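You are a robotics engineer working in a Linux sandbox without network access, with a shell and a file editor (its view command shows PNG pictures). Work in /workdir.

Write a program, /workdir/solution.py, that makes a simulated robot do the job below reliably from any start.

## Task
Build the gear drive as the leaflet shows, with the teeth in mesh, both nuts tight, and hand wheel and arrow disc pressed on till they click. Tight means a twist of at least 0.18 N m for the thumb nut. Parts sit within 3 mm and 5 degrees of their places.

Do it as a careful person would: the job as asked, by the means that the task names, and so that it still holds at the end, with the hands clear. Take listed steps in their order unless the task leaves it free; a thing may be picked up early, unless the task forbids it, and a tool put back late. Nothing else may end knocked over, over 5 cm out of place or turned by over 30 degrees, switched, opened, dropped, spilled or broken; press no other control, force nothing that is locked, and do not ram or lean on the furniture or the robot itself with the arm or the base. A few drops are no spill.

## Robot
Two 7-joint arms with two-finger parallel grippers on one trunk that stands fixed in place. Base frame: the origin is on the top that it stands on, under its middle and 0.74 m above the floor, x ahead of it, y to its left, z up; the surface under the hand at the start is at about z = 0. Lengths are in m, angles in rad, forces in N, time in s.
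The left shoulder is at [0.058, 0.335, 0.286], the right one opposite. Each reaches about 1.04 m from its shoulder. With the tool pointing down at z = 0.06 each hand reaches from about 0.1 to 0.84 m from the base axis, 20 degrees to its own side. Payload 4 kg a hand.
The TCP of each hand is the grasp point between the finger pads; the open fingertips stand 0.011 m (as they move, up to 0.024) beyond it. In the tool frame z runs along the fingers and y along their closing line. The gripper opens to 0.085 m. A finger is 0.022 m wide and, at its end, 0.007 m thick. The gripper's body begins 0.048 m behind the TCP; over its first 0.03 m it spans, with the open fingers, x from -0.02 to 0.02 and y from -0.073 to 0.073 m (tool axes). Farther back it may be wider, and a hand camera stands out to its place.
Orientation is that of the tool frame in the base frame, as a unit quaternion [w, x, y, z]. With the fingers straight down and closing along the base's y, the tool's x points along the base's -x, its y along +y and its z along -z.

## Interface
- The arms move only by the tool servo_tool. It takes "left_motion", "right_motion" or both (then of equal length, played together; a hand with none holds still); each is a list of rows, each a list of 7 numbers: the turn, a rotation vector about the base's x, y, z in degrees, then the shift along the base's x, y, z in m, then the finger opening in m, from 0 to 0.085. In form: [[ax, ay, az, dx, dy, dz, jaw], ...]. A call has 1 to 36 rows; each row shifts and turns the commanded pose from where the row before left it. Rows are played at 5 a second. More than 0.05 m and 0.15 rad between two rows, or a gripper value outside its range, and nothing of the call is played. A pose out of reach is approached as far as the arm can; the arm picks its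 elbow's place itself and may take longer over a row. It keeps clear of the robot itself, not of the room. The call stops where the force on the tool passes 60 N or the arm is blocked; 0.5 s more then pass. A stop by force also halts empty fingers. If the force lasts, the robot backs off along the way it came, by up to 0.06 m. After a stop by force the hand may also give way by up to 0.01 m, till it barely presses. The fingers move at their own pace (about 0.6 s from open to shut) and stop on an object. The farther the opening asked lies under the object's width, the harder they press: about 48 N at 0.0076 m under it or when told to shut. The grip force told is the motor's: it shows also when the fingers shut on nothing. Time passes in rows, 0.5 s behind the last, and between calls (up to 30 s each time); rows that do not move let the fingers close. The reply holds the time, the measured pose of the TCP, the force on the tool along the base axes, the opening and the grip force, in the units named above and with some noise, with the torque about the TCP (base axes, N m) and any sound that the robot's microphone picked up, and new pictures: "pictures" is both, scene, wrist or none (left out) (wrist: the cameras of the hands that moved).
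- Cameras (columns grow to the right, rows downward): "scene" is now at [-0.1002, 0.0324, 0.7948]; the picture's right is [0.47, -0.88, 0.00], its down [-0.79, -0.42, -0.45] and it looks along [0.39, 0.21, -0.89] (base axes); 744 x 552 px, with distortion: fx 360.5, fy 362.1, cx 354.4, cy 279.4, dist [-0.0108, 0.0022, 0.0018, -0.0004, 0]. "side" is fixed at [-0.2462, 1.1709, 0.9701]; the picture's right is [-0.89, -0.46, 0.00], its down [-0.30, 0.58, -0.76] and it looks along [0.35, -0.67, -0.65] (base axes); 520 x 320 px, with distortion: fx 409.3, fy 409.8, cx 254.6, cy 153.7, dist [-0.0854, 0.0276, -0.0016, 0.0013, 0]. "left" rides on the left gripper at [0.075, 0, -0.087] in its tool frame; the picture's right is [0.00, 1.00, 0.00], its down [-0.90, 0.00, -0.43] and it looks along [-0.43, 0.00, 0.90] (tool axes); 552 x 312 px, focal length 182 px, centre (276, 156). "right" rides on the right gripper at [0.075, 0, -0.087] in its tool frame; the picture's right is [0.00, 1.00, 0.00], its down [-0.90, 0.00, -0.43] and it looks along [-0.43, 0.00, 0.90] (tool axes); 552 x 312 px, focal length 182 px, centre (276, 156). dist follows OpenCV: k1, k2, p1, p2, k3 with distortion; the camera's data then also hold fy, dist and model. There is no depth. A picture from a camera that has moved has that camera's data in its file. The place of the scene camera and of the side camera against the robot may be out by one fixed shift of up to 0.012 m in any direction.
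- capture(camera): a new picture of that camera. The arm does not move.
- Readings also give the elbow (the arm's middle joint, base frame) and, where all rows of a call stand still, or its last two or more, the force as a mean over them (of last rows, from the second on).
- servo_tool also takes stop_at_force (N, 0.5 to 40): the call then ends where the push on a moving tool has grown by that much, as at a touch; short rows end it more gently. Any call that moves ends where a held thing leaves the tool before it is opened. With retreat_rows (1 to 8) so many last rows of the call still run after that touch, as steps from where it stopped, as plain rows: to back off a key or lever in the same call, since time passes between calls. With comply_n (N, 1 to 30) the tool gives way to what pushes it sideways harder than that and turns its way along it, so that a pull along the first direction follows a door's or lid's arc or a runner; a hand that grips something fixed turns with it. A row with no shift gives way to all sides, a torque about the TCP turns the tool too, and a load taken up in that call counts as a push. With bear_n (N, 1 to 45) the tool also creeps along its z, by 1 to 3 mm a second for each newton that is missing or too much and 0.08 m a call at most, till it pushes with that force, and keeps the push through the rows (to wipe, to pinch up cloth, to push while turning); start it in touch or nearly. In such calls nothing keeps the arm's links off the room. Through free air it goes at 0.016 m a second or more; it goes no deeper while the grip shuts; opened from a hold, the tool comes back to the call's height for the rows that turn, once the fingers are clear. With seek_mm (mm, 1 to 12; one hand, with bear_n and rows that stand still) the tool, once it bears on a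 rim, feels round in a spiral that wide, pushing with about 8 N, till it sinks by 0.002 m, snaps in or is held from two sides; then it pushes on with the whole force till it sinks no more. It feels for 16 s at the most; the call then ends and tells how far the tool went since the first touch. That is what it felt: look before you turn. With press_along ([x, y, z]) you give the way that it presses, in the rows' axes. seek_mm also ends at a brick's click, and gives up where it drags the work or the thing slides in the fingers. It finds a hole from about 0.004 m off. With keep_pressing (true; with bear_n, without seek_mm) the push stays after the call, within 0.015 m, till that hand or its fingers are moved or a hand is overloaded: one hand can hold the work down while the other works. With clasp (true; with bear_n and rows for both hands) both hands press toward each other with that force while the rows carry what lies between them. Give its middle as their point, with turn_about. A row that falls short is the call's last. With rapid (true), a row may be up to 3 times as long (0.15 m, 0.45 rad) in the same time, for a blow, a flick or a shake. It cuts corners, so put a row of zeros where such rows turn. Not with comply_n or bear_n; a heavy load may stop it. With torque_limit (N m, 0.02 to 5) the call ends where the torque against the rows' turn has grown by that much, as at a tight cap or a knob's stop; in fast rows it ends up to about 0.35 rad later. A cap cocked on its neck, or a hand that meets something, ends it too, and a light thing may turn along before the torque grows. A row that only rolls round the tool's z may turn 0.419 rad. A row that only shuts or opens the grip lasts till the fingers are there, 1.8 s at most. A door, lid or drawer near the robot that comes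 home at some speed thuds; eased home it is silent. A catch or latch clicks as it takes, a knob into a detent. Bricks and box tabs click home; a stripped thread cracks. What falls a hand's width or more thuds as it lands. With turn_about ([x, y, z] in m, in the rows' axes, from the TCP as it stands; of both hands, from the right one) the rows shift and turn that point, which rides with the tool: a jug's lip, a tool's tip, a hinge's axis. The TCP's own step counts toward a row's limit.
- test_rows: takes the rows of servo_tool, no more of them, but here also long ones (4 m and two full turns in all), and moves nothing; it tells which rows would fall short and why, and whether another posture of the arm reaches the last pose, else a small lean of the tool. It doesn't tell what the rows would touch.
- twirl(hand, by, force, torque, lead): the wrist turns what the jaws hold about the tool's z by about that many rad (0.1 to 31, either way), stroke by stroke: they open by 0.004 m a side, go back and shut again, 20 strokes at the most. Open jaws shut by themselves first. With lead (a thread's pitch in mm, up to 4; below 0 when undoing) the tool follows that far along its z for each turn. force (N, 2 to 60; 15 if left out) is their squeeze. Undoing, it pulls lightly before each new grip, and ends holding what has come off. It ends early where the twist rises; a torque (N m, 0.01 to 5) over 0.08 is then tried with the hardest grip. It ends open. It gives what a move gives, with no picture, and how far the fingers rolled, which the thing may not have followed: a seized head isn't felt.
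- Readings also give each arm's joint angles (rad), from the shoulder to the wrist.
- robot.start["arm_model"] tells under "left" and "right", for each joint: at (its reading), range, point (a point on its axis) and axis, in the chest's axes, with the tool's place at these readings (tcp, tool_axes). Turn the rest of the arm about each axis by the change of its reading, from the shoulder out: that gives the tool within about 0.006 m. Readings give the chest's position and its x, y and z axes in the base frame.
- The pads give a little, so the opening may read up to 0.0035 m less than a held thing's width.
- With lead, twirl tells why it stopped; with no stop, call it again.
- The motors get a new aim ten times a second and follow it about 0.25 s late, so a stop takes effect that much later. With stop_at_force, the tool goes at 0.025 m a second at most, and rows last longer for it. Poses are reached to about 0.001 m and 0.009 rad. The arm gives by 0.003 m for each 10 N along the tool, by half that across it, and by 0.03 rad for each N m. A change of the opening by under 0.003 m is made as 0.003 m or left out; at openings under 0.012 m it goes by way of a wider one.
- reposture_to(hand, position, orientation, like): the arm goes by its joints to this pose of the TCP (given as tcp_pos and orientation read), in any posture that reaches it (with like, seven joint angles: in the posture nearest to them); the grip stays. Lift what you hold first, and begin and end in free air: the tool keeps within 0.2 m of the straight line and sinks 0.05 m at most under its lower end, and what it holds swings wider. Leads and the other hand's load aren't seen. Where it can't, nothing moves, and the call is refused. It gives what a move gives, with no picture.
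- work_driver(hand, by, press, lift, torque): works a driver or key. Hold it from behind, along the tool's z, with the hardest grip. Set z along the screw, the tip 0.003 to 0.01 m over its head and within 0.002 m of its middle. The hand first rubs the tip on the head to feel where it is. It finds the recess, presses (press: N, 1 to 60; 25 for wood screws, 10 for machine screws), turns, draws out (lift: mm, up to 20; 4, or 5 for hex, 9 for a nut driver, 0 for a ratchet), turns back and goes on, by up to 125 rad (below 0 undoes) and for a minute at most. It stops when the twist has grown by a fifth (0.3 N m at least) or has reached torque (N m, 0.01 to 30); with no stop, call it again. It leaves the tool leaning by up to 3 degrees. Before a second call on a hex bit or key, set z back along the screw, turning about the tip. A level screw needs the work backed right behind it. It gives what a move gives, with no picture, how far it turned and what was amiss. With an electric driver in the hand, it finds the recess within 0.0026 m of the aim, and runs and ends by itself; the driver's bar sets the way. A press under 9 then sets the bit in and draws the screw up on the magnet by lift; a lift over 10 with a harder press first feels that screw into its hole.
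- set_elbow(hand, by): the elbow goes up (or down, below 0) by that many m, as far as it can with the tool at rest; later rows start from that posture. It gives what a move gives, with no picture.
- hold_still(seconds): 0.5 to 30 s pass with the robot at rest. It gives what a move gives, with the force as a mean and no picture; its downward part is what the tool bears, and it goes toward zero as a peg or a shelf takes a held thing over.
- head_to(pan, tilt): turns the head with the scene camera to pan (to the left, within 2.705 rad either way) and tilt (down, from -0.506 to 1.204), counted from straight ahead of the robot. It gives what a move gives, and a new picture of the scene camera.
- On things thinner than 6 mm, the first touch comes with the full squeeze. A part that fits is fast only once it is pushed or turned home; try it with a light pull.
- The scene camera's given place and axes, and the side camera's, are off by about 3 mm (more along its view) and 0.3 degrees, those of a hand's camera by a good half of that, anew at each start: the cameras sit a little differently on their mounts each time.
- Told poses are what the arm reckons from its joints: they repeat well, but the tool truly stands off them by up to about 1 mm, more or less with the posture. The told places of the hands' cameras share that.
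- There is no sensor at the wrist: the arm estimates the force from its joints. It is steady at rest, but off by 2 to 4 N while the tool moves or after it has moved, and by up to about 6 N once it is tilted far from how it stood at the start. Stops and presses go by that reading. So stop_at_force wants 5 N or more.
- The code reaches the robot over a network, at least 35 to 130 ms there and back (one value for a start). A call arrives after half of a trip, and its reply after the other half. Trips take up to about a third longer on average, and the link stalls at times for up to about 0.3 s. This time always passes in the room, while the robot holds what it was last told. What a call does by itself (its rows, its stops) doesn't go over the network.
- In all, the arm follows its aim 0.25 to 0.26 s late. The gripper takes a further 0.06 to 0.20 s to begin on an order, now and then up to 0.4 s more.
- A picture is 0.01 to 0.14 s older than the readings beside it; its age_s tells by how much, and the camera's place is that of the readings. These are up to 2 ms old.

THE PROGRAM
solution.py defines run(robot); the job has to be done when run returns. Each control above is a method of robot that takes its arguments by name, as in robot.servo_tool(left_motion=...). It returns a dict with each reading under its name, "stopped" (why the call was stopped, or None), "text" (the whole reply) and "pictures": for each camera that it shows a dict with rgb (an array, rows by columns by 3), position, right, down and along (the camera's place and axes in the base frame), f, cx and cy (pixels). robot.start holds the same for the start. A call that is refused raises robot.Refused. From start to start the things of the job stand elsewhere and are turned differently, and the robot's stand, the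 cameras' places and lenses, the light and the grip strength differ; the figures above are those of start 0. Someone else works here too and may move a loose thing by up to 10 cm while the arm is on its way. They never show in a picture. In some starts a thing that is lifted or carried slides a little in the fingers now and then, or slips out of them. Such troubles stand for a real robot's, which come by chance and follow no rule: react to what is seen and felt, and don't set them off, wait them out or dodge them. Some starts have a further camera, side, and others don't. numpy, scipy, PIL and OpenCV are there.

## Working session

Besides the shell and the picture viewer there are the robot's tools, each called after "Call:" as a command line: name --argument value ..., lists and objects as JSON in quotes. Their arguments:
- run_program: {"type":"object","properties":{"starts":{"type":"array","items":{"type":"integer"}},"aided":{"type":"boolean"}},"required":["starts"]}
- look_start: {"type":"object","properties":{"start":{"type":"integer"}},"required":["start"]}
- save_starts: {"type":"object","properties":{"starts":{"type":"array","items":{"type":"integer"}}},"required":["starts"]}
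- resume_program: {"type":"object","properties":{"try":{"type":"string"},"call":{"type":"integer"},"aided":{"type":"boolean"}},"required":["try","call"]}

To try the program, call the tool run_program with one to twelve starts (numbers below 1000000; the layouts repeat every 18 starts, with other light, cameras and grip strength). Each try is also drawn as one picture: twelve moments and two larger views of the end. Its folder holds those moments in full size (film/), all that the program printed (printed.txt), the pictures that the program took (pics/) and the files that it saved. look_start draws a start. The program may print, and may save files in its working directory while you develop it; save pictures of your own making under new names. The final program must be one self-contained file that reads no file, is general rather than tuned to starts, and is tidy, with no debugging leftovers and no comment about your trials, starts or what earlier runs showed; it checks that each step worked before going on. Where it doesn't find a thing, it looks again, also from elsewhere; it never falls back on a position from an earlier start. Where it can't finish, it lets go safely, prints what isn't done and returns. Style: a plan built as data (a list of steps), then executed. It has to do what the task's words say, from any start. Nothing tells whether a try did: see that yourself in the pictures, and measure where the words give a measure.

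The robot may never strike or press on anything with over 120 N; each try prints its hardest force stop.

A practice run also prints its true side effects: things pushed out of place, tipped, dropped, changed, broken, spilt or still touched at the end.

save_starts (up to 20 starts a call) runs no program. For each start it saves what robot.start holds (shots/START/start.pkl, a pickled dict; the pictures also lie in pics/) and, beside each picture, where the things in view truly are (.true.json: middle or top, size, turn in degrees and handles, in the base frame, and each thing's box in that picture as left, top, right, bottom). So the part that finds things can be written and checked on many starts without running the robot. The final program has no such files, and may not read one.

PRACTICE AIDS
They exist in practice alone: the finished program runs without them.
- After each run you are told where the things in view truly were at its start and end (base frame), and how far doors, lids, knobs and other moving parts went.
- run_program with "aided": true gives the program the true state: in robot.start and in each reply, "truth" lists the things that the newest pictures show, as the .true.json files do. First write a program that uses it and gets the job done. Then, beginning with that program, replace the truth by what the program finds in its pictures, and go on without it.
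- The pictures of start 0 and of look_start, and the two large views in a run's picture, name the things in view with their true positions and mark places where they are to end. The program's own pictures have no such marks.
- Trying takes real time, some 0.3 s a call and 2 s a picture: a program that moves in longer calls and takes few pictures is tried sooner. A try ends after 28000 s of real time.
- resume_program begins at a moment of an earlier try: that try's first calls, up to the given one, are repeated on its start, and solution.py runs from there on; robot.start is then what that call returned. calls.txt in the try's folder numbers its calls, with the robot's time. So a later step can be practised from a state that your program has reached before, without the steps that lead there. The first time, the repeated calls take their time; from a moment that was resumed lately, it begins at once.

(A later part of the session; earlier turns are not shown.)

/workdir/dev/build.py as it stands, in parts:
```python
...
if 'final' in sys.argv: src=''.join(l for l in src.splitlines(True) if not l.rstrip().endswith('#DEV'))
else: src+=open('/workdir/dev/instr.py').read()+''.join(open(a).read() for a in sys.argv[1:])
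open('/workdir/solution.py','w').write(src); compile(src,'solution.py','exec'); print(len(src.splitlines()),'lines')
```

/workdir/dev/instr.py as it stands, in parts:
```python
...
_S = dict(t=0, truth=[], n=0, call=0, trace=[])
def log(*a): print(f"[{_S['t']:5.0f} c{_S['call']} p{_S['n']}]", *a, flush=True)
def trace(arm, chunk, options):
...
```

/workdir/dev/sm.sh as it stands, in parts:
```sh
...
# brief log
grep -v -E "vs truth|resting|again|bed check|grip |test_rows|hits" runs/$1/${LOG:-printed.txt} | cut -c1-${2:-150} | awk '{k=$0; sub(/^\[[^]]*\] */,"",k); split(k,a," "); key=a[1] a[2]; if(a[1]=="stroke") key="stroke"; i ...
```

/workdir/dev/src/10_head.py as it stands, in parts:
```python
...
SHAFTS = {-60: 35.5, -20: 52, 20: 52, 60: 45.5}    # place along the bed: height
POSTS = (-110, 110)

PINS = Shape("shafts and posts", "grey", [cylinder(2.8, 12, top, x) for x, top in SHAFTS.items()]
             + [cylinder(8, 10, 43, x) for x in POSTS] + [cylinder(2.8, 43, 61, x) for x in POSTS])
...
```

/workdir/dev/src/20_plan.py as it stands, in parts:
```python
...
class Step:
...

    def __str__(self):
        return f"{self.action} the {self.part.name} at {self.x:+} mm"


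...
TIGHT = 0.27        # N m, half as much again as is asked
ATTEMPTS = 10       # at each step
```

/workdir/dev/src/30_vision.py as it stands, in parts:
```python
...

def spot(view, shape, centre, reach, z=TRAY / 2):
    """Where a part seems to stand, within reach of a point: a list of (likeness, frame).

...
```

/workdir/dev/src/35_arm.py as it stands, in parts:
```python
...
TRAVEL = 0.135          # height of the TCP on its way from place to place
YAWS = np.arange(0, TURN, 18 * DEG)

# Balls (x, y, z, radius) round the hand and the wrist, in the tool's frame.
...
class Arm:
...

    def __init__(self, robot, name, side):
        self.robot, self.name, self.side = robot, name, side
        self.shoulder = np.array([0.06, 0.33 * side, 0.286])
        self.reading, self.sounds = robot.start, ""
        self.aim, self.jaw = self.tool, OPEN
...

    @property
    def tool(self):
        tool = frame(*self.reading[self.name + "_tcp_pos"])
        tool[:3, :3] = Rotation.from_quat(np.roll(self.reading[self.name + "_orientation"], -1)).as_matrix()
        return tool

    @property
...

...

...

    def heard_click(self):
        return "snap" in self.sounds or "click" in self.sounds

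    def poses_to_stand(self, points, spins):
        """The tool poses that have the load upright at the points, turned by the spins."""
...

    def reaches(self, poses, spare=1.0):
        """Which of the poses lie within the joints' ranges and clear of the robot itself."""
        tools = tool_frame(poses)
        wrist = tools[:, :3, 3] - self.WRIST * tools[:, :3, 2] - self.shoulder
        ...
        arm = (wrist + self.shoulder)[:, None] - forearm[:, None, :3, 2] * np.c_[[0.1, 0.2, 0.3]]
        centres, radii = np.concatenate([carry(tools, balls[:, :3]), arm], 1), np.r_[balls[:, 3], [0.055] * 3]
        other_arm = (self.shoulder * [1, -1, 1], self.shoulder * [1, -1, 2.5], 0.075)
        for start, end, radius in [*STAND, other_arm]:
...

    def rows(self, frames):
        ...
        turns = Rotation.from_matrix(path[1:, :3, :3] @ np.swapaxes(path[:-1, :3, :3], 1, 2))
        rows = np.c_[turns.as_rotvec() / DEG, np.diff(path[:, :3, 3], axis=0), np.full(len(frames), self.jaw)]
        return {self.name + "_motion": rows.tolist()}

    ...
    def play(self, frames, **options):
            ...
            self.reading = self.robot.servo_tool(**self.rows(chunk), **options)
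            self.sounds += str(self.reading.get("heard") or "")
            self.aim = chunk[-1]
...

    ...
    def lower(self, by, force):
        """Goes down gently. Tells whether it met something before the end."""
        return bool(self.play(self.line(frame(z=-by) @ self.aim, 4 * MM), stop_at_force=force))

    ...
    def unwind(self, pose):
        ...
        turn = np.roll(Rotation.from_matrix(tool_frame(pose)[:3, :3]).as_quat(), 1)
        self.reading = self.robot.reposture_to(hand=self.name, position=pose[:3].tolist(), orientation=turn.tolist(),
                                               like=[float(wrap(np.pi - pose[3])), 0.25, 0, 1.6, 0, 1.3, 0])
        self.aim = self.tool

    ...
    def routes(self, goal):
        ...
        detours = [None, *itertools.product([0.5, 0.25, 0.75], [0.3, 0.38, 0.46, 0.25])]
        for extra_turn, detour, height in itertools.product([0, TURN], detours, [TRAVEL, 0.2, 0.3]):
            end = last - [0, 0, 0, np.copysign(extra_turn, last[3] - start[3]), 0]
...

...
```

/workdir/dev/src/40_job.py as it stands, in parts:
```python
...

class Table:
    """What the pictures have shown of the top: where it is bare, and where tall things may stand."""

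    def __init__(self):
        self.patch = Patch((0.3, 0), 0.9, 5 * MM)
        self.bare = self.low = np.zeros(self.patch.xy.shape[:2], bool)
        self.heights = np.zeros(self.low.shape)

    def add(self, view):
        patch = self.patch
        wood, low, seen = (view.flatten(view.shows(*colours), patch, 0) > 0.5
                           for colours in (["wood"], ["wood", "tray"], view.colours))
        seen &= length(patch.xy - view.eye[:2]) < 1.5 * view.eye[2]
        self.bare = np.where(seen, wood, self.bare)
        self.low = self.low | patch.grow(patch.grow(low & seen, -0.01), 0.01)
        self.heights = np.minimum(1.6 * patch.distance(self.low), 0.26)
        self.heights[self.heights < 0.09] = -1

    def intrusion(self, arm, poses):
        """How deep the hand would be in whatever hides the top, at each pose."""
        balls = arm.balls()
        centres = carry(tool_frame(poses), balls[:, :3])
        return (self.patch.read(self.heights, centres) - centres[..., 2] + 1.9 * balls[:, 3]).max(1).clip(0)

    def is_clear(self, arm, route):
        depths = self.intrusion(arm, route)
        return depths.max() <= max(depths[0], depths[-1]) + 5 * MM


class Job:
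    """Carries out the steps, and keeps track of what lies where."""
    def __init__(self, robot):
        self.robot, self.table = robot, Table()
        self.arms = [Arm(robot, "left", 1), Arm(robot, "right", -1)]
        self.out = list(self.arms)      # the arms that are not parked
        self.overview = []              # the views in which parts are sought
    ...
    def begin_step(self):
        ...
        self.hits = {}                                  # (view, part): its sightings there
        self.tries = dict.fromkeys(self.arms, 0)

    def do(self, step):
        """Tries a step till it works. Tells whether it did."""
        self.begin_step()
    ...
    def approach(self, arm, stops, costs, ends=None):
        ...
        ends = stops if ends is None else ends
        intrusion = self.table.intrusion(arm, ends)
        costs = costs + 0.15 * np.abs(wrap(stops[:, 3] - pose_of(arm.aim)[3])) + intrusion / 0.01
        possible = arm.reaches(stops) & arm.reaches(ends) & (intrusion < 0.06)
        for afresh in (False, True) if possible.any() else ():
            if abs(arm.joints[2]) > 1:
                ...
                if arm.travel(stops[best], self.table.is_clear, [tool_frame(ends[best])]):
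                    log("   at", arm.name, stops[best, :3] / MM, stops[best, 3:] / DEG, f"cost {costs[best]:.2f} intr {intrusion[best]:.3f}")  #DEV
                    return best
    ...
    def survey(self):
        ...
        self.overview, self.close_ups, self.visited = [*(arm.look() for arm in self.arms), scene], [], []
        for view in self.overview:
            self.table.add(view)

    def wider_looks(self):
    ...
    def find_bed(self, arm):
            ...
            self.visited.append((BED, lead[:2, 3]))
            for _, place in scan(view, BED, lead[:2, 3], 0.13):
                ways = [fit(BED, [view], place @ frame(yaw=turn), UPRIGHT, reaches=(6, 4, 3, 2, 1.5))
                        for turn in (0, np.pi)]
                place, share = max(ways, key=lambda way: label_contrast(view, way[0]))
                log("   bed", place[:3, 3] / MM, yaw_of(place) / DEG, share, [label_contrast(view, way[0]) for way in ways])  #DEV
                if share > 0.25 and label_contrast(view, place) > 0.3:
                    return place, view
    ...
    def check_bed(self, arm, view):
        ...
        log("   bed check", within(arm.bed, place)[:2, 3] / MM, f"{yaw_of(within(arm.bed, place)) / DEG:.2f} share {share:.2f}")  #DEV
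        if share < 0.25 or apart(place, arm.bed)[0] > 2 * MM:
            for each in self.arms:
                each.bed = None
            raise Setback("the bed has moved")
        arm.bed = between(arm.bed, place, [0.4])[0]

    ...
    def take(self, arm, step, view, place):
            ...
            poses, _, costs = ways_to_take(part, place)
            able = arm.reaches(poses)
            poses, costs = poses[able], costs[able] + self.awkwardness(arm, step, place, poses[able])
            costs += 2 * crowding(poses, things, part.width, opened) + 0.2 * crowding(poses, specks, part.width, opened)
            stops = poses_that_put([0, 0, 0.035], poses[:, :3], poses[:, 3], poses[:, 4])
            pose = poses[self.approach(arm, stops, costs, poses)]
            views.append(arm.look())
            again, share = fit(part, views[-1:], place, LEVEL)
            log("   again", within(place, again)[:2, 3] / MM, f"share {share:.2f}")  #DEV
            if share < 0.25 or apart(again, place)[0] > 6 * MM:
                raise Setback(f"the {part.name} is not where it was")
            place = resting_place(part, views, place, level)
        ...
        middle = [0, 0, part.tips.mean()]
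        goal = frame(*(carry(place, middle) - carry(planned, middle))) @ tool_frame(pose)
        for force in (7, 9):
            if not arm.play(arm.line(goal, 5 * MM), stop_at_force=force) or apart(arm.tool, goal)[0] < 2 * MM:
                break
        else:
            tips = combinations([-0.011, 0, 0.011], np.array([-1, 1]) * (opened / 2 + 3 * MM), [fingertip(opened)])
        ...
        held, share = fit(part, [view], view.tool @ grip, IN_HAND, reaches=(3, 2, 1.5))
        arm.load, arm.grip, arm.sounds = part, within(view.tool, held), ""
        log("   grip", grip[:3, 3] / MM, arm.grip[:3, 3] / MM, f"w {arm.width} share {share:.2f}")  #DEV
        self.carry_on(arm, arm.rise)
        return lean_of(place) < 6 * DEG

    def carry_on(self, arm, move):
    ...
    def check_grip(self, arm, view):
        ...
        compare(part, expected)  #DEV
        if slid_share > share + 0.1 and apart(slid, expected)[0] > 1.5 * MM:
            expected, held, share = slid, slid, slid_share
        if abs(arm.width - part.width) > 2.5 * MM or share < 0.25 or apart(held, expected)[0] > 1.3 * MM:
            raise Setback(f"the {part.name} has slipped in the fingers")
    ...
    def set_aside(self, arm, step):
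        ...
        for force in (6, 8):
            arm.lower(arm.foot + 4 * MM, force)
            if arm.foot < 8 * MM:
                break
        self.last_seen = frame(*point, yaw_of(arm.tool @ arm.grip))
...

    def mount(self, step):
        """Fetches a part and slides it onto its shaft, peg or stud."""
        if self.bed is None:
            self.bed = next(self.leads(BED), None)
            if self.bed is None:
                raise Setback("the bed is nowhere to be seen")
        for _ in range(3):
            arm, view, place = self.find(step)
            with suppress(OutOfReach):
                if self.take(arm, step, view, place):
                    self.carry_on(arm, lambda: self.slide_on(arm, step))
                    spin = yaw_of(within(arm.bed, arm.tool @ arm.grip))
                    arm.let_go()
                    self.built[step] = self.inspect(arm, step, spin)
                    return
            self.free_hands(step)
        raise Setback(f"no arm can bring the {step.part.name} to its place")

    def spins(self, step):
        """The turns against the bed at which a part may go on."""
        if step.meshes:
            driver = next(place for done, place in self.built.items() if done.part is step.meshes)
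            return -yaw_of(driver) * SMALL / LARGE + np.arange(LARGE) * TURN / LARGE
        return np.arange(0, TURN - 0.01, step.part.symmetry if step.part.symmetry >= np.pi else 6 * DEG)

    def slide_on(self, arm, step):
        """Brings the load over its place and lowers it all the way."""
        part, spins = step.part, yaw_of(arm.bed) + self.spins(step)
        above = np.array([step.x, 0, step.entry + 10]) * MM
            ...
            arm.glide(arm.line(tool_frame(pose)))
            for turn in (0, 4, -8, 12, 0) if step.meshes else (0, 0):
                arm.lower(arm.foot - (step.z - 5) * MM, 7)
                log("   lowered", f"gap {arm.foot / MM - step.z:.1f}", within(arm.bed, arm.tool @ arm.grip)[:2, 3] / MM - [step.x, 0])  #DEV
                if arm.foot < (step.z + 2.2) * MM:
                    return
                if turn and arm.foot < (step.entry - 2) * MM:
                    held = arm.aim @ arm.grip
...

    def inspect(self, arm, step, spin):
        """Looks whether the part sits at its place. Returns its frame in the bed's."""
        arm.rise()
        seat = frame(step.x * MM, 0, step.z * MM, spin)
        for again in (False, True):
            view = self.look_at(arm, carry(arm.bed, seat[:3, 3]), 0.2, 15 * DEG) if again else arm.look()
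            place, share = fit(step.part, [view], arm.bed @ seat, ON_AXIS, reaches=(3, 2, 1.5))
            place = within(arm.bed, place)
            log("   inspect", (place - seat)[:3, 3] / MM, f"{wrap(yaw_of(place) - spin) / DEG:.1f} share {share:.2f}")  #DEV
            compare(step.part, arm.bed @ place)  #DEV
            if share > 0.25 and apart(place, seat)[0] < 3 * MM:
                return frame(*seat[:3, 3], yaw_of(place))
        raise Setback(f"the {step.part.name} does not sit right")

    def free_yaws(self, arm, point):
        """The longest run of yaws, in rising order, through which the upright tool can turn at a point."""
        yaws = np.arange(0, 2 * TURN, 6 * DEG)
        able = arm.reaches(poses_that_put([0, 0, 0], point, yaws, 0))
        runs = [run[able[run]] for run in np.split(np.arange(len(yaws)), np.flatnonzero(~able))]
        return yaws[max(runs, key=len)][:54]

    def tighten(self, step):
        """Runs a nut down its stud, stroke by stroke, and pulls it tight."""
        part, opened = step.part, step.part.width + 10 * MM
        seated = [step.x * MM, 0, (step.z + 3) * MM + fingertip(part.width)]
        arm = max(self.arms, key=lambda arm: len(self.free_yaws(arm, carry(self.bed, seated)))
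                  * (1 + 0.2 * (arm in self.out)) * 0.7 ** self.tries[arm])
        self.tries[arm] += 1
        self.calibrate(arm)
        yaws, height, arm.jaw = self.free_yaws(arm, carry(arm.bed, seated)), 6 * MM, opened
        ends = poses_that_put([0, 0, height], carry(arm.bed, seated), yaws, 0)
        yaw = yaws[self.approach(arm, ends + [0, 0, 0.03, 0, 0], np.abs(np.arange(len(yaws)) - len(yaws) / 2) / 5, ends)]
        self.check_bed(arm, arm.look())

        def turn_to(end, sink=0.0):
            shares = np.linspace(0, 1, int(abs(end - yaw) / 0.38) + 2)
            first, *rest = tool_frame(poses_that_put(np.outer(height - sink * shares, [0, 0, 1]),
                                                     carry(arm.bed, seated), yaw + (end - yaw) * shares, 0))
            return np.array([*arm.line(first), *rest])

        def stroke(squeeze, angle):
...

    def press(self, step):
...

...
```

```bash
cd /workdir && cat > /tmp/a.py <<'E'
exec(open('dev/rv.py').read())
import json,time
LEAFLET=(0.193,0.21,0.265); LEAN=30*DEG
def find_leaflet(view,dbg):
    ground = view.shows("wood", "tray")
    printed = (cv2.blur(np.abs(cv2.Laplacian(view.light, -1)), (21, 21)) > 0.02) & view.shows("white")
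    best = np.array([0.45, 0.0, 0.0])
    for gap, spans in ((0.025, [0.3, 0.7, 1.2]), (0.008, [0.03, 0.04, 0.1])):
        def border(out):
            return [(-out, y, 0) for y in np.linspace(-0.18, 0.18, 10)] + [(z * np.tan(LEAN), side * (0.21 + out), z) for side in (-1, 1) for z in np.linspace(0.01, 0.08, 5)]
        face = [(z * np.tan(LEAN), y, z) for z in (0.08, 0.14, 0.2) for y in np.linspace(-0.16, 0.16, 5)]
        choices = combinations(*np.linspace(best - spans, best + spans, 41).T)
        places = frame(choices[0], choices[1], 0, choices[2])
        def share(layer, points):
            return view.read(cv2.blur(np.float32(layer), (5, 5)), carry(places, points).reshape(41 * 41, -1, 3)).reshape(len(places), -1).mean(1)
        sc = share(ground, border(gap)) - share(ground, border(-gap)) + share(printed, face)
        best = choices[:, sc.argmax()]
        far=length(choices[:2].T-best[:2])>0.12
        dbg.append((round(float(sc.max()),2), round(float(sc[far].max()),2) if far.any() else 0))
    return frame(best[0], best[1], 0, best[2])
def tr(s):
    for f in glob.glob(f'shots/{s}/pics/*.true.json'):
        T=json.load(open(f)); T=T if isinstance(T,list) else T['things']
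        for t in T:
            if 'leaflet' in t['name']: return t
    return dict(centre=[0.593,0.352],yaw=-87)
for s in range(18):
    vs=[View(pickle.load(open(f'shots/{s}/start.pkl','rb'))['pictures']['scene'])]
    if glob.glob(f'runs/012_start{s}'): vs.append(rv(f'012_start{s}',1))
    t=tr(s); T=frame(*t['centre'][:2],0,(t['yaw']+90)*DEG)
    out=f'{s:2d}'
    for v in vs:
        t0=time.time(); dbg=[]; p=find_leaflet(v,dbg); d=within(T,p)
        out+=f' | {np.int32(d[:2,3]/MM)} {yaw_of(d)/DEG:.0f} {dbg} {time.time()-t0:.1f}s'
    print(out)
E
python /tmp/a.py
```

```text
 0 | [-90  -1] 0 [(1.95, 1.29), (1.7, 0)] 0.5s | [-90  -1] 0 [(1.95, 1.3), (1.71, 0)] 0.4s
 1 | [-90   5] -0 [(1.86, 1.33), (1.63, 0)] 0.5s | [-90   1] -1 [(1.89, 1.35), (1.67, 0)] 0.4s
 2 | [-92   0] 1 [(1.85, 1.18), (1.72, 0)] 0.5s | [-92   0] 1 [(1.89, 1.23), (1.77, 0)] 0.5s
 3 | [-87   0] -0 [(1.92, 1.31), (1.7, 0)] 0.5s
 4 | [-92   4] 1 [(1.87, 1.25), (1.66, 0)] 0.5s | [-93   2] -0 [(1.93, 1.44), (1.68, 0)] 0.4s
 5 | [-81   8] -1 [(1.85, 1.2), (1.76, 0)] 0.4s | [-81  10] -1 [(1.83, 1.34), (1.72, 0)] 0.4s
 6 | [-94 -14] -0 [(1.66, 1.14), (1.48, 0)] 0.5s | [-26 -83] 28 [(1.77, 1.22), (1.52, 0)] 0.4s
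 7 | [-92   1] -0 [(1.89, 1.48), (1.7, 0)] 0.4s | [-92   1] 0 [(1.93, 1.4), (1.71, 0)] 0.4s
 8 | [-90 -10] 1 [(1.73, 1.44), (1.48, 0)] 0.5s | [-89 -11] -0 [(1.81, 1.38), (1.56, 0)] 0.4s
 9 | [-91   0] -0 [(1.81, 1.23), (1.78, 0)] 0.5s | [-91   0] 0 [(1.89, 1.31), (1.85, 0)] 0.4s
10 | [-78  -5] -1 [(1.85, 1.27), (1.65, 0)] 0.5s | [-78  -5] -1 [(1.85, 1.26), (1.66, 0)] 0.4s
11 | [-75  12] 0 [(1.82, 1.22), (1.61, 0)] 0.4s
12 | [-84   6] 0 [(1.84, 1.26), (1.64, 0)] 0.5s | [-86   6] -0 [(1.89, 1.25), (1.74, 0)] 0.5s
13 | [-87  -3] -1 [(1.93, 1.28), (1.83, 0)] 0.4s | [-87  -3] -1 [(1.93, 1.29), (1.83, 0)] 0.4s
14 | [-81  -1] -1 [(1.87, 1.27), (1.63, 0)] 0.5s
15 | [-99  -4] 0 [(1.9, 1.32), (1.79, 0)] 0.4s
16 | [-96 -22] 0 [(1.66, 1.24), (1.4, 0)] 0.4s
17 | [-93   1] -1 [(1.79, 1.32), (1.5, 0)] 0.4s
```

```bash
cd /workdir && cat > /tmp/a.py <<'E'
exec(open('dev/rv.py').read())
import collections
from multiprocessing import Pool
def work(s):
    run=f'012_start{s}'; out=[]; cur=None
    for l in open(rundir(run)+'/printed.txt'):
        m=re.match(r'\[ *\d+ c\d+ p(\d+)\] +(== (.*)|inspect)',l)
        if not m: continue
        if m[3]: cur=next(p for p in PLAN if str(p)==m[3].strip()); continue
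        v=rv(run,int(m[1])); bed=v.d['bed']; T=truth(v,cur.part)
        if not T: continue
        t=min(T,key=lambda t:length(t[:3,3]-carry(bed,[cur.x*MM,0,cur.z*MM])))
        seat=bed@frame(cur.x*MM,0,cur.z*MM,yaw_of(within(bed,t)))
        R=[fit(cur.part,[v],seat@frame(z=up*MM),ON_AXIS,reaches=(3,2,1.5)) for up in np.arange(0,cur.entry-cur.z+1,3)]
        R=[((p-seat)[2,3]/MM,sh) for p,sh in R]
        out.append((str(cur),R[0][0],R[0][1],max([sh for z,sh in R if z>3],default=0),max(R,key=lambda r:r[1])[0]))
    return out
D=collections.defaultdict(list)
with Pool(6) as p:
    for o in p.map(work,(0,1,2,4,5,6,7,8,9,10,12,13)):
        for k,*r in o: D[k].append(r)
for k,r in D.items():
    r=np.array(r); print(f'{k:42s} z {r[:,0].min():.1f}..{r[:,0].max():.1f} share {np.sort(r[:,1])[:3]} med {np.median(r[:,1]):.2f} wrong max {r[:,2].max():.2f} margin {np.sort(r[:,1]-r[:,2])[:3]} bestz {r[:,3].min():.1f}..{r[:,3].max():.1f}')
E
nproc; OMP_NUM_THREADS=1 python /tmp/a.py
```

```text
2
mount the short spacer at +20 mm           z -1.1..0.3 share [0.47 0.54 0.57] med 0.62 wrong max 0.76 margin [-0.04 -0.03  0.1 ] bestz -1.1..11.6
mount the tall spacer at +60 mm            z -1.0..0.7 share [0.63 0.64 0.65] med 0.70 wrong max 0.58 margin [0.08 0.19 0.19] bestz -1.0..1.3
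mount the red pinion at -60 mm             z -1.0..0.7 share [0.44 0.45 0.51] med 0.61 wrong max 0.48 margin [0.1  0.15 0.16] bestz -1.0..1.4
mount the yellow double gear at -20 mm     z -1.1..1.1 share [0.61 0.67 0.67] med 0.72 wrong max 0.57 margin [0.14 0.17 0.18] bestz -1.1..1.2
mount the short spacer at -20 mm           z -1.2..0.9 share [0.53 0.58 0.58] med 0.63 wrong max 0.64 margin [-0.04  0.    0.01] bestz -0.6..8.7
mount the green double gear at +20 mm      z -1.2..1.1 share [0.49 0.54 0.57] med 0.73 wrong max 0.56 margin [0.06 0.06 0.1 ] bestz -1.2..1.1
mount the blue gear at +60 mm              z -1.0..1.3 share [0.54 0.56 0.61] med 0.71 wrong max 0.47 margin [0.15 0.19 0.21] bestz -1.0..1.3
mount the bridge bar at +0 mm              z -0.7..0.5 share [0.66 0.67 0.67] med 0.72 wrong max 0.69 margin [-0.02 -0.02  0.  ] bestz -0.7..5.4
mount the thumb nut at -110 mm             z -2.5..-0.1 share [0.61 0.61 0.63] med 0.74 wrong max 0.28 margin [0.38 0.5  0.51] bestz -2.5..0.1
tighten the thumb nut at -110 mm           z -4.5..1.0 share [0.29 0.6  0.62] med 0.75 wrong max 0.35 margin [-0.01  0.36  0.36] bestz -4.5..1.8
mount the thumb nut at +110 mm             z -2.6..-0.1 share [0.59 0.61 0.62] med 0.67 wrong max 0.27 margin [0.39 0.45 0.55] bestz -2.6..0.4
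tighten the thumb nut at +110 mm           z -2.4..0.3 share [0.17 0.21 0.6 ] med 0.70 wrong max 0.35 margin [-0.    0.02  0.37] bestz -1.9..3.1
mount the hand wheel at -60 mm             z -2.0..0.4 share [0.69 0.69 0.72] med 0.78 wrong max 0.23 margin [0.52 0.56 0.69] bestz -1.6..0.4
press the hand wheel at -60 mm             z -1.9..-0.3 share [0.68 0.71 0.73] med 0.77 wrong max 0.40 margin [0.3  0.35 0.36] bestz -1.7..-0.3
mount the arrow disc at +60 mm             z -2.4..-0.1 share [0.44 0.48 0.61] med 0.63 wrong max 0.00 margin [0.44 0.48 0.61] bestz -2.4..-0.1
press the arrow disc at +60 mm             z -2.2..-0.3 share [0.44 0.45 0.53] med 0.65 wrong max 0.50 margin [0.12 0.18 0.21] bestz -2.2..-0.3
```

```bash
cd /workdir && cp -r dev/src /tmp/src_012 && cat dev/ed.py && cat > /tmp/e.py <<'E'
import sys; sys.path.insert(0,'dev')
from ed import *
sub('''POSTS = (-110, 110)
''','''POSTS = (-110, 110)
LEAFLET, LEAN = (0.19, 0.21, 0.265), 30 * DEG      # its depth, half width and height; how it leans back
''')
sub('''def spot(view, shape,''','''def find_leaflet(view):
    """The frame at the middle of the leaflet's foot, with x pointing behind it."""
    ground = view.shows("wood", "tray")
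    printed = view.shows("white") & (cv2.blur(np.abs(cv2.Laplacian(view.light, -1)), (21, 21)) > 0.02)
    face = [(z * np.tan(LEAN), y, z) for z in (0.08, 0.14, 0.2) for y in np.linspace(-0.16, 0.16, 5)]

    def border(out):
        sides = [(z * np.tan(LEAN), side * (LEAFLET[1] + out), z) for side in (-1, 1) for z in np.linspace(0.01, 0.08, 5)]
        return sides + [(-out, y, 0) for y in np.linspace(-0.18, 0.18, 10)]

    def share(layer, points):
        found = view.read(cv2.blur(np.float32(layer), (5, 5)), carry(places, points).reshape(41 * 41, -1, 3))
        return found.reshape(len(places), -1).mean(1)

    best = np.array([0.45, 0, 0])
    for gap, spans in ((0.025, [0.3, 0.7, 1.2]), (0.008, [0.03, 0.04, 0.1])):
        x, y, yaw = choices = combinations(*np.linspace(best - spans, best + spans, 41).T)
        places = frame(x, y, 0, yaw)
        index = np.argmax(share(ground, border(gap)) - share(ground, border(-gap)) + share(printed, face))
        best = choices[:, index]
    log("   leaflet", best[:2] / MM, best[2] / DEG)  #DEV
    return places[index]


def spot(view, shape,''')

# ---- arm
sub('''    def heard_click(self):
        return "snap" in self.sounds or "click" in self.sounds

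''','''    @property
    def tips(self):
        """The height of the fingertips' lowest corner."""
        return carry(self.tool, [(x, 0, fingertip(self.width)) for x in (-0.011, 0.011)])[:, 2].min()

''')
sub('''    def reaches(self, poses, spare=1.0):
        """Which of the poses lie within the joints' ranges and clear of the robot itself."""
''','''    def postures(self, poses, spare=1.0):
        """Which of the poses lie within the joints' ranges; the centres and radii of balls round the arm."""
''')
sub('''        centres, radii = np.concatenate([carry(tools, balls[:, :3]), arm], 1), np.r_[balls[:, 3], [0.055] * 3]
''','''        return able, np.concatenate([carry(tools, balls[:, :3]), arm], 1), np.r_[balls[:, 3], [0.055] * 3]

    def reaches(self, poses, spare=1.0):
        """Which of the poses the arm can take up, clear of the robot itself."""
        able, centres, radii = self.postures(poses, spare)
''')
sub('''        rows = np.c_[turns.as_rotvec() / DEG, np.diff(path[:, :3, 3], axis=0), np.full(len(frames), self.jaw)]
''','''        shifts = np.diff(path[:, :3, 3].round(4), axis=0)     # the robot counts in tenths of a millimetre
        rows = np.c_[turns.as_rotvec() / DEG, shifts, np.full(len(frames), self.jaw)]
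''')
sub('self.line(frame(z=-by) @ self.aim, 4 * MM)','self.line(frame(z=-by) @ self.aim, 3 * MM)')
sub('''        self.reading = self.robot.reposture_to(hand=self.name, position=pose[:3].tolist(), orientation=turn.tolist(),
                                               like=[float(wrap(np.pi - pose[3])), 0.25, 0, 1.6, 0, 1.3, 0])
''','''        like = [self.side * float(wrap(np.pi - pose[3])), 0.25, 0, 1.6, 0, 1.3, 0]
        self.reading = self.robot.reposture_to(hand=self.name, position=pose[:3].tolist(),
                                               orientation=turn.tolist(), like=like)
''')

# ---- table
span('class Table:','class Job:','''class Table:
    """What the pictures have shown of the top: where it is bare, and where the leaflet stands."""

    def __init__(self, scene):
        self.patch = Patch((0.3, 0), 0.9, 5 * MM)
        self.bare = np.zeros(self.patch.xy.shape[:2], bool)
        self.leaflet = find_leaflet(scene)

    def add(self, view):
        wood, seen = (view.flatten(view.shows(*colours), self.patch, 0) > 0.5 for colours in (["wood"], view.colours))
        seen &= length(self.patch.xy - view.eye[:2]) < 1.5 * view.eye[2]
        self.bare = np.where(seen, wood, self.bare)

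    def room(self, arm, poses):
        """How far the arm stays from the leaflet at each pose, up to what is ample."""
        _, centres, radii = arm.postures(poses)
        x, y, z = np.moveaxis(carry(np.linalg.inv(self.leaflet), centres), -1, 0)
        depth, side, top = LEAFLET
        gaps = np.max([z * np.sin(LEAN) - x * np.cos(LEAN), x - depth, np.abs(y) - side - 0.015, z - top], 0)
        return np.minimum((gaps - radii).min(1), AMPLE)

    def is_clear(self, arm, route):
        room = self.room(arm, route)
        return room.min() > min(room[0], room[-1]) - 3 * MM


''')
sub('''YAWS = np.arange(0, TURN, 18 * DEG)
''','''AMPLE = 0.035           # distance to keep from the leaflet
YAWS = np.arange(0, TURN, 18 * DEG)
''')
sub('[TRAVEL, 0.2, 0.3]','[TRAVEL, 0.22, 0.33]')
sub('robot, Table()','robot, Table(View(robot.start["pictures"]["scene"]))')
sub('''        intrusion = self.table.intrusion(arm, ends)
        costs = costs + 0.15 * np.abs(wrap(stops[:, 3] - pose_of(arm.aim)[3])) + intrusion / 0.01
        possible = arm.reaches(stops) & arm.reaches(ends) & (intrusion < 0.06)
''','''        room = np.minimum(self.table.room(arm, stops), self.table.room(arm, ends))
        costs = costs + 0.15 * np.abs(wrap(stops[:, 3] - pose_of(arm.aim)[3])) + ((AMPLE - room) / 0.012) ** 2
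        possible = arm.reaches(stops) & arm.reaches(ends) & (room > 0)
''')
sub('intr {intrusion[best]:.3f}','room {room[best]:.3f}')
sub('''        for view in self.overview:
            self.table.add(view)
''','''        self.table.leaflet = find_leaflet(scene)
        for view in self.overview:
            self.table.add(view)
''')
sub('''        self.tries = dict.fromkeys(self.arms, 0)
''','''        self.tries = dict.fromkeys(self.arms, 0)
        self.released = None                            # the arm that let it go at its place, and its turn
        self.turned = 0.0                               # how far the nut has been run down
''')

# ---- bed
sub('''            for _, place in scan(view, BED, lead[:2, 3], 0.13):
                ways = [fit(BED, [view], place @ frame(yaw=turn), UPRIGHT, reaches=(6, 4, 3, 2, 1.5))
                        for turn in (0, np.pi)]
''','''            for place in [lead, *(hit[1] for hit in scan(view, BED, lead[:2, 3], 0.13))]:
                ways = [fit(BED, [view], way, UPRIGHT, self.assembly(way), (6, 4, 3, 2, 1.5))
                        for way in (place, place @ frame(yaw=np.pi))]
''')
sub('if share > 0.25 and label_contrast','if share > 0.35 and label_contrast')
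sub('''        if share < 0.25 or apart(place, arm.bed)[0] > 2 * MM:
''','''        moved = apart(place @ within(arm.bed, view.tool), view.tool)[0]
        if share < 0.25 or moved > 2 * MM:
''')
sub('arm.bed = between(arm.bed, place, [0.4])[0]','self.bed = arm.bed = between(arm.bed, place, [0.4 if moved < MM else 0.8])[0]')

# ---- take
sub('''            able = arm.reaches(poses)
            poses, costs = poses[able], costs[able] + self.awkwardness(arm, step, place, poses[able])
            costs += 2 * crowding(poses, things, part.width, opened) + 0.2 * crowding(poses, specks, part.width, opened)
            stops = poses_that_put([0, 0, 0.035], poses[:, :3], poses[:, 3], poses[:, 4])
            pose = poses[self.approach(arm, stops, costs, poses)]
''','''            able = arm.reaches(poses)
            poses, costs = poses[able], costs[able] + self.awkwardness(arm, step, place, poses[able])
            crowded = crowding(poses, things, part.width, opened)
            costs += 2 * crowded + 0.2 * crowding(poses, specks, part.width, opened)
            roomy = crowded < 1 + self.tries[arm]
            if not roomy.any():
                self.tries[arm] += 8
                raise OutOfReach(f"the {arm.name} hand has no room beside the {part.name}")
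            pose = self.hover(arm, poses[roomy], costs[roomy])
''')
sub('''        goal = frame(*(carry(place, middle) - carry(planned, middle))) @ tool_frame(pose)
        for force in (7, 9):
            if not arm.play(arm.line(goal, 5 * MM), stop_at_force=force) or apart(arm.tool, goal)[0] < 2 * MM:
                break
''','''        self.grasp(arm, part, place, frame(*(carry(place, middle) - carry(planned, middle))) @ tool_frame(pose))
        return lean_of(place) < 6 * DEG

    def take_back(self, arm, part, place):
        """Takes a part off its shaft again."""
        arm.jaw = part.width + 10 * MM
        poses, _, costs = ways_to_take(part, place)
        costs += 2 * crowding(poses, self.assembly_points(), part.width, arm.jaw)
        self.grasp(arm, part, place, tool_frame(self.hover(arm, poses, costs)))

    def hover(self, arm, poses, costs):
        """Stops a little short of the best of the poses that the arm can get to. Returns that pose."""
        stops = poses_that_put([0, 0, 0.035], poses[:, :3], poses[:, 3], poses[:, 4])
        return poses[self.approach(arm, stops, costs, poses)]

    def grasp(self, arm, part, place, goal):
        """Goes on to the goal, shuts the fingers on the part, sees how it sits in them and lifts it."""
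        opened = arm.jaw
        for force in (7, 9):
            if not arm.play(arm.line(goal, 3 * MM), stop_at_force=force) or apart(arm.tool, goal)[0] < 2 * MM:
                break
''')
sub('''        arm.load, arm.grip, arm.sounds = part, within(view.tool, held), ""
''','''        arm.load, arm.grip = part, within(view.tool, held)
        self.sounds.clear()
''')
sub('''        self.carry_on(arm, arm.rise)
        return lean_of(place) < 6 * DEG
''','''        self.carry_on(arm, arm.rise)
''')
sub('''    def __init__(self, robot, name, side):
        self.robot, self.name, self.side = robot, name, side
''','''    def __init__(self, robot, name, side, sounds):
        self.robot, self.name, self.side, self.sounds = robot, name, side, sounds
''')
sub('self.reading, self.sounds = robot.start, ""','self.reading = robot.start')
sub('self.sounds += str(self.reading.get("heard") or "")','self.sounds.add(str(self.reading.get("heard")))')
sub('''        self.arms = [Arm(robot, "left", 1), Arm(robot, "right", -1)]
''','''        self.sounds = set()             # what was heard since a part was last taken up
        self.arms = [Arm(robot, "left", 1, self.sounds), Arm(robot, "right", -1, self.sounds)]
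''')
sub('''        if slid_share > share + 0.1 and apart(slid, expected)[0] > 1.5 * MM:
''','''        if slid_share > share + 0.1 * (apart(held, expected)[0] < MM) and apart(slid, expected)[0] > 1.5 * MM:
''')
sub('apart(held, expected)[0] > 1.3 * MM','apart(held, expected)[0] > 2 * MM')
sub('''            arm.lower(arm.foot + 4 * MM, force)
            if arm.foot < 8 * MM:
''','''            arm.lower(min(arm.foot + 4 * MM, arm.tips - 0.5 * MM), force)
            if min(arm.foot, arm.tips) < 8 * MM:
''')

# ---- steps
span('    def mount(self, step):','    def spins(self','''    def mount(self, step):
        """Puts a part on its shaft, peg or stud, and sees that it sits there."""
        if not self.released:
            self.deliver(step)
        arm, spin = self.released
        place = self.inspect(arm, step, spin)
        if place[2, 3] > (step.z + 3) * MM:
            self.take_back(arm, step.part, arm.bed @ place)
            self.carry_on(arm, lambda: self.slide_on(arm, step))
            raise Setback(f"the {step.part.name} hung above its seat")
        self.built[step] = frame(step.x * MM, 0, step.z * MM, yaw_of(place))

    def deliver(self, step):
        """Fetches a part and slides it on, by way of the table if it needs another grip or the other hand."""
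        if self.bed is None:
            self.bed = next(self.leads(BED), None)
            if self.bed is None:
                raise Setback("the bed is nowhere to be seen")
        for _ in range(4):
            arm, view, place = self.find(step)
            with suppress(OutOfReach):
                if self.take(arm, step, view, place):
                    return self.carry_on(arm, lambda: self.slide_on(arm, step))
            log("   another way")  #DEV
            self.free_hands(step)
        raise Setback(f"no arm can bring the {step.part.name} to its place")

''')
sub('"""Brings the load over its place and lowers it all the way."""','"""Brings the load over its place, lowers it as far as the fingertips may go and lets go."""')
sub('''            for turn in (0, 4, -8, 12, 0) if step.meshes else (0, 0):
                arm.lower(arm.foot - (step.z - 5) * MM, 7)
''','''            bottom = step.z * MM + max(-5 * MM, arm.foot - arm.tips)
            if bottom > (step.z + 5 if step.meshes else step.entry - 4) * MM:
                raise Setback(f"the {part.name} has slid too far up the fingers")
            for turn in (0, 4, -8, 12, 0) if step.meshes else (0, 0):
                arm.lower(arm.foot - bottom, 7)
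''')
sub('''                if arm.foot < (step.z + 2.2) * MM:
                    return
''','''                if arm.foot < max((step.z + 2.2) * MM, bottom + 1.5 * MM):
                    self.released = arm, yaw_of(within(arm.bed, arm.tool @ arm.grip))
                    return arm.let_go()
''')
span('    def inspect(self, arm, step, spin):','    def press(self, step):','''    def inspect(self, arm, step, spin):
        """Looks for the part on its shaft, seated or not. Returns its frame in the bed's."""
        arm.rise()
        for slant in (None, 15 * DEG, 30 * DEG):
            self.calibrate(arm)
            seat = arm.bed @ frame(step.x * MM, 0, step.z * MM, spin)
            view = self.look_at(arm, seat[:3, 3], 0.2, slant) if slant else arm.look()
            if slant:
                self.check_bed(arm, view)
            elif apart(view.tool, seat)[0] > TRAVEL:
                continue
            fits = [fit(step.part, [view], seat @ frame(z=up * MM), ON_AXIS, reaches=(3, 2, 1.5))
                    for up in np.arange(0, step.entry - step.z + 1, 3)]
            place, share = max(fits, key=lambda found: found[1] - 0.1 * ((found[0] - seat)[2, 3] > 3 * MM))
            log("   inspect", within(seat, place)[:3, 3] / MM, f"{yaw_of(within(seat, place)) / DEG:.1f} share {share:.2f}")  #DEV
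            compare(step.part, place)  #DEV
            if share > 0.35:
                return within(arm.bed, place)
        self.released = None
        raise Setback(f"the {step.part.name} is not at its place")

    def confirm(self, arm, step):
        """Makes sure that the part is down on its seat."""
        if self.inspect(arm, step, 0)[2, 3] > (step.z + 3) * MM:
            raise Setback(f"the {step.part.name} is not down on its seat")

    def nut_poses(self, bed, step, yaws, tilt):
        """The tool poses that have the fingertips at the nut, as far as it has been run down."""
        height = (step.z + 3 + 11 * abs(np.sin(tilt))) * MM + max(0, 6 * MM - PITCH * self.turned / TURN)
        return poses_that_put([0, 0, fingertip(NUT.width)], carry(bed, [step.x * MM, 0, height]), yaws, tilt)

    def free_yaws(self, step, arm, tilt):
        """The longest run of yaws, in rising order, through which an arm can turn the nut."""
        yaws = np.arange(0, 2 * TURN, 6 * DEG)
        poses = self.nut_poses(self.bed, step, yaws, tilt)
        able = np.all([arm.reaches(poses + [0, 0, up, 0, 0]) for up in (-6 * MM, 0.03)], 0)
        able &= self.table.room(arm, poses) > 0.015
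        runs = [run[able[run]] for run in np.split(np.arange(len(yaws)), np.flatnonzero(~able))]
        return yaws[max(runs, key=len)][:54]

    def reach_for_nut(self, step):
        """Puts the open fingers round the nut. Returns the arm, its tilt and the yaws between which it can turn."""
        def merit(way):
            arm, tilt = way
            return (len(self.free_yaws(step, arm, tilt)) * (1 - abs(tilt) if tilt else 4)
                    * (1 + 0.2 * (arm in self.out)) * 0.7 ** self.tries[arm])

        arm, tilt = max(itertools.product(self.arms, np.arange(-20, 21, 10) * DEG), key=merit)
        self.tries[arm] += 1
        self.calibrate(arm)
        yaws, arm.jaw = self.free_yaws(step, arm, tilt), NUT.width + 10 * MM
        ends = self.nut_poses(arm.bed, step, yaws, tilt)
        off_middle = np.abs(np.arange(len(yaws)) - len(yaws) / 2) / 5
        yaw = yaws[self.approach(arm, ends + [0, 0, 0.03, 0, 0], off_middle, ends)]
        self.check_bed(arm, arm.look())
        if arm.play(arm.line(tool_frame(self.nut_poses(arm.bed, step, [yaw], tilt)[0]), 3 * MM), stop_at_force=9):
            raise Setback("the fingers met something beside the nut")

        def can_turn_to(end):
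            poses = self.nut_poses(arm.bed, step, np.linspace(yaw, end + 0.1 * np.sign(end - yaw), 12), tilt)
            return self.table.room(arm, poses).min() > 0.01 and arm.can_follow(tool_frame(poses))

        limits = yaws[[-1, 0]] if tilt else yaw + arm.joints[6] + np.array([2.65, -2.65])
        start, end = (next(filter(can_turn_to, np.linspace(limit, yaw, 20)), yaw) for limit in limits)
        if start - end < 35 * DEG:
            raise OutOfReach(f"the {arm.name} arm has no room to turn the nut")
        return arm, tilt, start, end

    def tighten(self, step):
        """Runs a nut down its stud, stroke by stroke, and pulls it tight."""
        arm, tilt, start, end = self.reach_for_nut(step)
        middle, opened = (start + end) / 2, arm.jaw

        def yaw():
            return middle + wrap(pose_of(arm.aim)[3] - middle)

        def bit_by_bit(angle):
            return np.linspace(0, angle, int(abs(angle) / (0.14 if tilt else 0.38)) + 2)

        def stroke(begin, angle, squeeze, **options):
            """Takes the nut, turns it and lets go. Returns the twist that it stood at the end."""
            first, *rest = tool_frame(self.nut_poses(arm.bed, step, yaw() + bit_by_bit(begin - yaw()), tilt))
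            arm.glide([*arm.line(first), *rest])
            arm.set_jaw(NUT.width - squeeze)
            if not 0 < NUT.width + MM - arm.width < 2.7 * MM:
                arm.set_jaw(opened)
                raise Setback("the fingers did not close on the nut")
            nut, turns = arm.aim @ frame(z=fingertip(NUT.width), pitch=tilt), bit_by_bit(angle)[1:]
            stopped = arm.play(nut @ frame(z=PITCH * turns / TURN, yaw=turns) @ within(nut, arm.aim), **options)
            twist = arm.twist
            arm.set_jaw(opened)
            self.turned += begin - yaw()
            log("   stroke", f"{(begin - yaw()) / DEG:.0f}/{angle / DEG:.0f} twist {twist - arm.twist:.2f} turns {self.turned / TURN:.1f}", (arm.tool - arm.aim)[:3, 3] / MM, (stopped or "")[25:60])  #DEV
            return np.inf if stopped and options else twist - arm.twist

        # The grip is light till the nut resists, lest the bed turn along; the hard one goes by small angles.
        pulls = []
        for _ in range(80):
            if max(pulls[-3:], default=0) < 0.15:
                angle = min(start - end, max(5.8 * TURN - self.turned, 100 * DEG))
                if stroke(start, angle, 3 * MM, torque_limit=0.2) < 0.08 and self.turned < 8 * TURN:
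                    continue
            pulls.append(stroke(start - len(pulls) % 5 * 6 * DEG, 6 * DEG, NUT.width))
            if pulls[-1] > TIGHT and max(pulls[-4:-1], default=0) > TIGHT:
                return self.confirm(arm, step)
        raise Setback("the nut does not come tight")

    def heard_click(self):
        return any("snap" in sound or "click" in sound for sound in self.sounds)

''')
sub(', arm.sounds)  #DEV',', self.sounds)  #DEV')
sub('''            if arm.heard_click():
''','''            if self.heard_click():
''')
sub('''        clicked = arm.heard_click()
        self.inspect(arm, step, 0)
        if not clicked:
''','''        self.confirm(arm, step)
        if not self.heard_click():
''')
sub('ATTEMPTS = 10 ','ATTEMPTS = 8  ')
E
python /tmp/e.py && python - <<'E'
s=open('/workdir/dev/instr.py').read()
s=s.replace('''def log(*a): print(f"[{_S['t']:5.0f} c{_S['call']} p{_S['n']}]", *a, flush=True)''','''import builtins
_F = open('log.txt', 'w')
def log(*a): builtins.print(f"[{_S['t']:5.0f} c{_S['call']} p{_S['n']}]", *a, file=_F, flush=True)
def print(*a):
    builtins.print(*a, file=_F, flush=True); builtins.print(*a)''').replace("[:200])","[:200].replace('\\n', ' '))")
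open('/workdir/dev/instr.py','w').write(s)
E
sed -i 's#LOG:-printed.txt#LOG:-log.txt#' dev/sm.sh; sed -i "s#/printed.txt#/log.txt#" dev/rv.py; for d in runs/012*; do cp $d/printed.txt $d/log.txt; done; python dev/build.py
```

```text
import glob
def sub(a,b):
    F=[f for f in glob.glob('/workdir/dev/src/*.py') if a in open(f).read()]
    assert len(F)==1,(a,F); s=open(F[0]).read(); assert s.count(a)==1,(a,s.count(a)); open(F[0],'w').write(s.replace(a,b))
def span(a,z,b):
    F=[f for f in glob.glob('/workdir/dev/src/*.py') if a in open(f).read()]
    assert len(F)==1,(a,F); s=open(F[0]).read(); i=s.index(a); j=s.index(z,i+1) if z else len(s); open(F[0],'w').write(s[:i]+b+s[j:])
1538 lines
```

```bash
cd /workdir && cat > /tmp/e.py <<'E'
import sys; sys.path.insert(0,'dev')
from ed import *
sub('''        self.released = None                            # the arm that let it go at its place, and its turn
''','')
sub('''        if not self.released:
            self.deliver(step)
        arm, spin = self.released
        place = self.inspect(arm, step, spin)
        if place[2, 3] > (step.z + 3) * MM:
            self.take_back(arm, step.part, arm.bed @ place)
''','''        if step not in self.built:
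            self.deliver(step)
        arm = max(self.arms, key=lambda arm: 2 * (arm in self.out) + self.serves(arm, step))
        place = self.inspect(arm, step)
        if place[2, 3] > (step.z + 3) * MM:
            self.take_back(arm, step.part, arm.bed @ place)
            del self.built[step]
''')
sub('self.built[step] = frame(step.x * MM, 0, step.z * MM, yaw_of(place))','self.built[step] = step.seat(yaw_of(place))')
sub('self.released = arm, yaw_of(within(arm.bed, arm.tool @ arm.grip))','self.built[step] = step.seat(yaw_of(within(arm.bed, arm.tool @ arm.grip)))')
sub('def inspect(self, arm, step, spin):','def inspect(self, arm, step):')
sub('seat = arm.bed @ frame(step.x * MM, 0, step.z * MM, spin)','seat = arm.bed @ self.built.get(step, step.seat())')
sub('''        self.released = None
''','''        self.built.pop(step, None)
''')
sub('self.inspect(arm, step, 0)[2, 3]','self.inspect(arm, step)[2, 3]')
sub('''    def __str__(self):
        return f"{self.action}''','''    def seat(self, spin=0.0):
        """The part's frame in the bed's."""
        return frame(self.x * MM, 0, self.z * MM, spin)

    def __str__(self):
        return f"{self.action}''')
E
python /tmp/e.py && python dev/build.py && cat > /tmp/a.py <<'E'
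exec(open('dev/rv.py').read())
import json
class R: pass
for s in range(18):
    r=R(); r.start=pickle.load(open(f'shots/{s}/start.pkl','rb'))
    job=Job(r)
    T=json.load(open(glob.glob(f'shots/{s}/pics/*scene*.true.json')[0]))
    T=T if isinstance(T,list) else T['things']
    t=[t for t in T if 'bed' in t['name']][0]
    job.bed=bed=frame(*t['centre'][:2],0,t['yaw']*DEG)
    out=f"{s:2d} room {[round(float(job.table.room(a,pose_of(a.aim)[None])[0]),3) for a in job.arms]}"
    for st in (PLAN[9],PLAN[11]):
        out+=" | "+' '.join(f"{a.name[0]} {[len(job.free_yaws(st,a,t*DEG)) for t in range(-20,21,10)]}" for a in job.arms)
    print(out)
E
python /tmp/a.py
```

```text
1542 lines
 0 room [0.035, 0.035] | l [19, 51, 53, 54, 50] r [16, 0, 0, 0, 6] | l [0, 0, 0, 0, 14] r [29, 32, 31, 30, 21]
 1 room [0.035, 0.035] | l [16, 50, 54, 54, 44] r [50, 52, 53, 54, 54] | l [51, 52, 54, 54, 54] r [12, 15, 54, 40, 38]
 2 room [0.035, 0.035] | l [0, 0, 0, 0, 0] r [0, 0, 0, 19, 17] | l [17, 51, 53, 54, 47] r [28, 28, 0, 11, 12]
 3 room [0.035, 0.035] | l [23, 51, 53, 54, 54] r [51, 52, 53, 54, 54] | l [16, 19, 14, 19, 18] r [16, 15, 14, 19, 22]
 4 room [0.035, 0.035] | l [4, 2, 0, 16, 27] r [40, 52, 54, 54, 32] | l [23, 51, 53, 54, 54] r [50, 52, 54, 54, 54]
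 5 room [0.035, 0.035] | l [23, 51, 53, 54, 54] r [50, 52, 54, 54, 54] | l [16, 22, 21, 25, 22] r [18, 18, 21, 25, 28]
 6 room [0.035, 0.035] | l [7, 8, 0, 27, 31] r [38, 52, 54, 54, 37] | l [23, 51, 53, 54, 54] r [24, 18, 0, 6, 10]
 7 room [0.035, 0.035] | l [23, 51, 53, 54, 54] r [50, 52, 54, 54, 54] | l [17, 19, 15, 19, 20] r [16, 16, 15, 19, 23]
 8 room [0.035, 0.035] | l [8, 9, 0, 28, 32] r [19, 21, 0, 8, 10] | l [23, 51, 53, 54, 54] r [27, 27, 0, 11, 11]
 9 room [0.035, 0.035] | l [23, 51, 53, 54, 54] r [50, 52, 54, 54, 54] | l [3, 4, 0, 5, 3] r [10, 10, 15, 19, 14]
10 room [0.035, 0.035] | l [50, 52, 54, 54, 54] r [50, 52, 54, 54, 54] | l [12, 15, 54, 40, 31] r [24, 52, 54, 54, 51]
11 room [0.035, 0.035] | l [15, 22, 54, 53, 24] r [21, 52, 54, 54, 37] | l [23, 51, 53, 54, 54] r [51, 52, 54, 54, 54]
12 room [0.035, 0.035] | l [39, 52, 54, 54, 32] r [4, 3, 0, 18, 27] | l [52, 53, 53, 54, 28] r [23, 51, 54, 54, 54]
13 room [0.035, 0.035] | l [43, 52, 54, 54, 33] r [8, 9, 0, 29, 32] | l [44, 53, 54, 54, 20] r [23, 51, 54, 54, 54]
14 room [0.035, 0.035] | l [23, 51, 53, 54, 54] r [22, 51, 54, 54, 54] | l [50, 52, 54, 54, 54] r [51, 52, 54, 54, 54]
15 room [0.035, 0.035] | l [50, 52, 54, 54, 54] r [12, 15, 54, 40, 38] | l [43, 53, 54, 54, 19] r [23, 51, 53, 54, 28]
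16 room [0.035, 0.035] | l [3, 2, 0, 16, 26] r [19, 30, 53, 13, 12] | l [22, 51, 53, 54, 54] r [52, 52, 54, 54, 54]
17 room [0.035, 0.035] | l [44, 52, 54, 54, 20] r [22, 50, 54, 54, 54] | l [44, 52, 54, 54, 34] r [9, 11, 0, 32, 34]
```

```bash
cd /workdir && cat > /tmp/a.py <<'E'
exec(open('dev/rv.py').read())
ims=[]
for s in (0,1,4,6):
    run=f'012_start{s}'; sp=step_parts(run); k=0
    for n in sorted(sp):
        if sp[n] is DISC:
            v=rv(run,n); T=truth(v,DISC)
            if not T or v.d['arm'] is None or k>=5: continue
            k+=1; p=T[0]
            p2,sh=fit(DISC,[v],p,LEVEL,reaches=(3,2,1.5))
            p=frame(*p2[:3,3],yaw_of(p))
            g=np.arange(-26,26,0.2)*MM; X,Y=np.meshgrid(g,-g)
            im=np.uint8(255*(v.read(v.raw,carry(p,np.dstack([X,Y,0*X+12*MM])))[...,::-1]/255)**0.6).copy()
            for x in range(-20,21,10): im[::4,130+5*x]=(0,255,255); im[130+5*x,::4]=(0,255,255)
            cv2.putText(im,f'{s} {v.d["who"][-1]} {yaw_of(within(p,p2))/DEG:.0f}',(2,12),0,0.45,(0,0,255),1)
            ims.append(im)
cv2.imwrite('/tmp/o.png',tile(ims,5))
E
python /tmp/a.py
```

```text
(no output)
```

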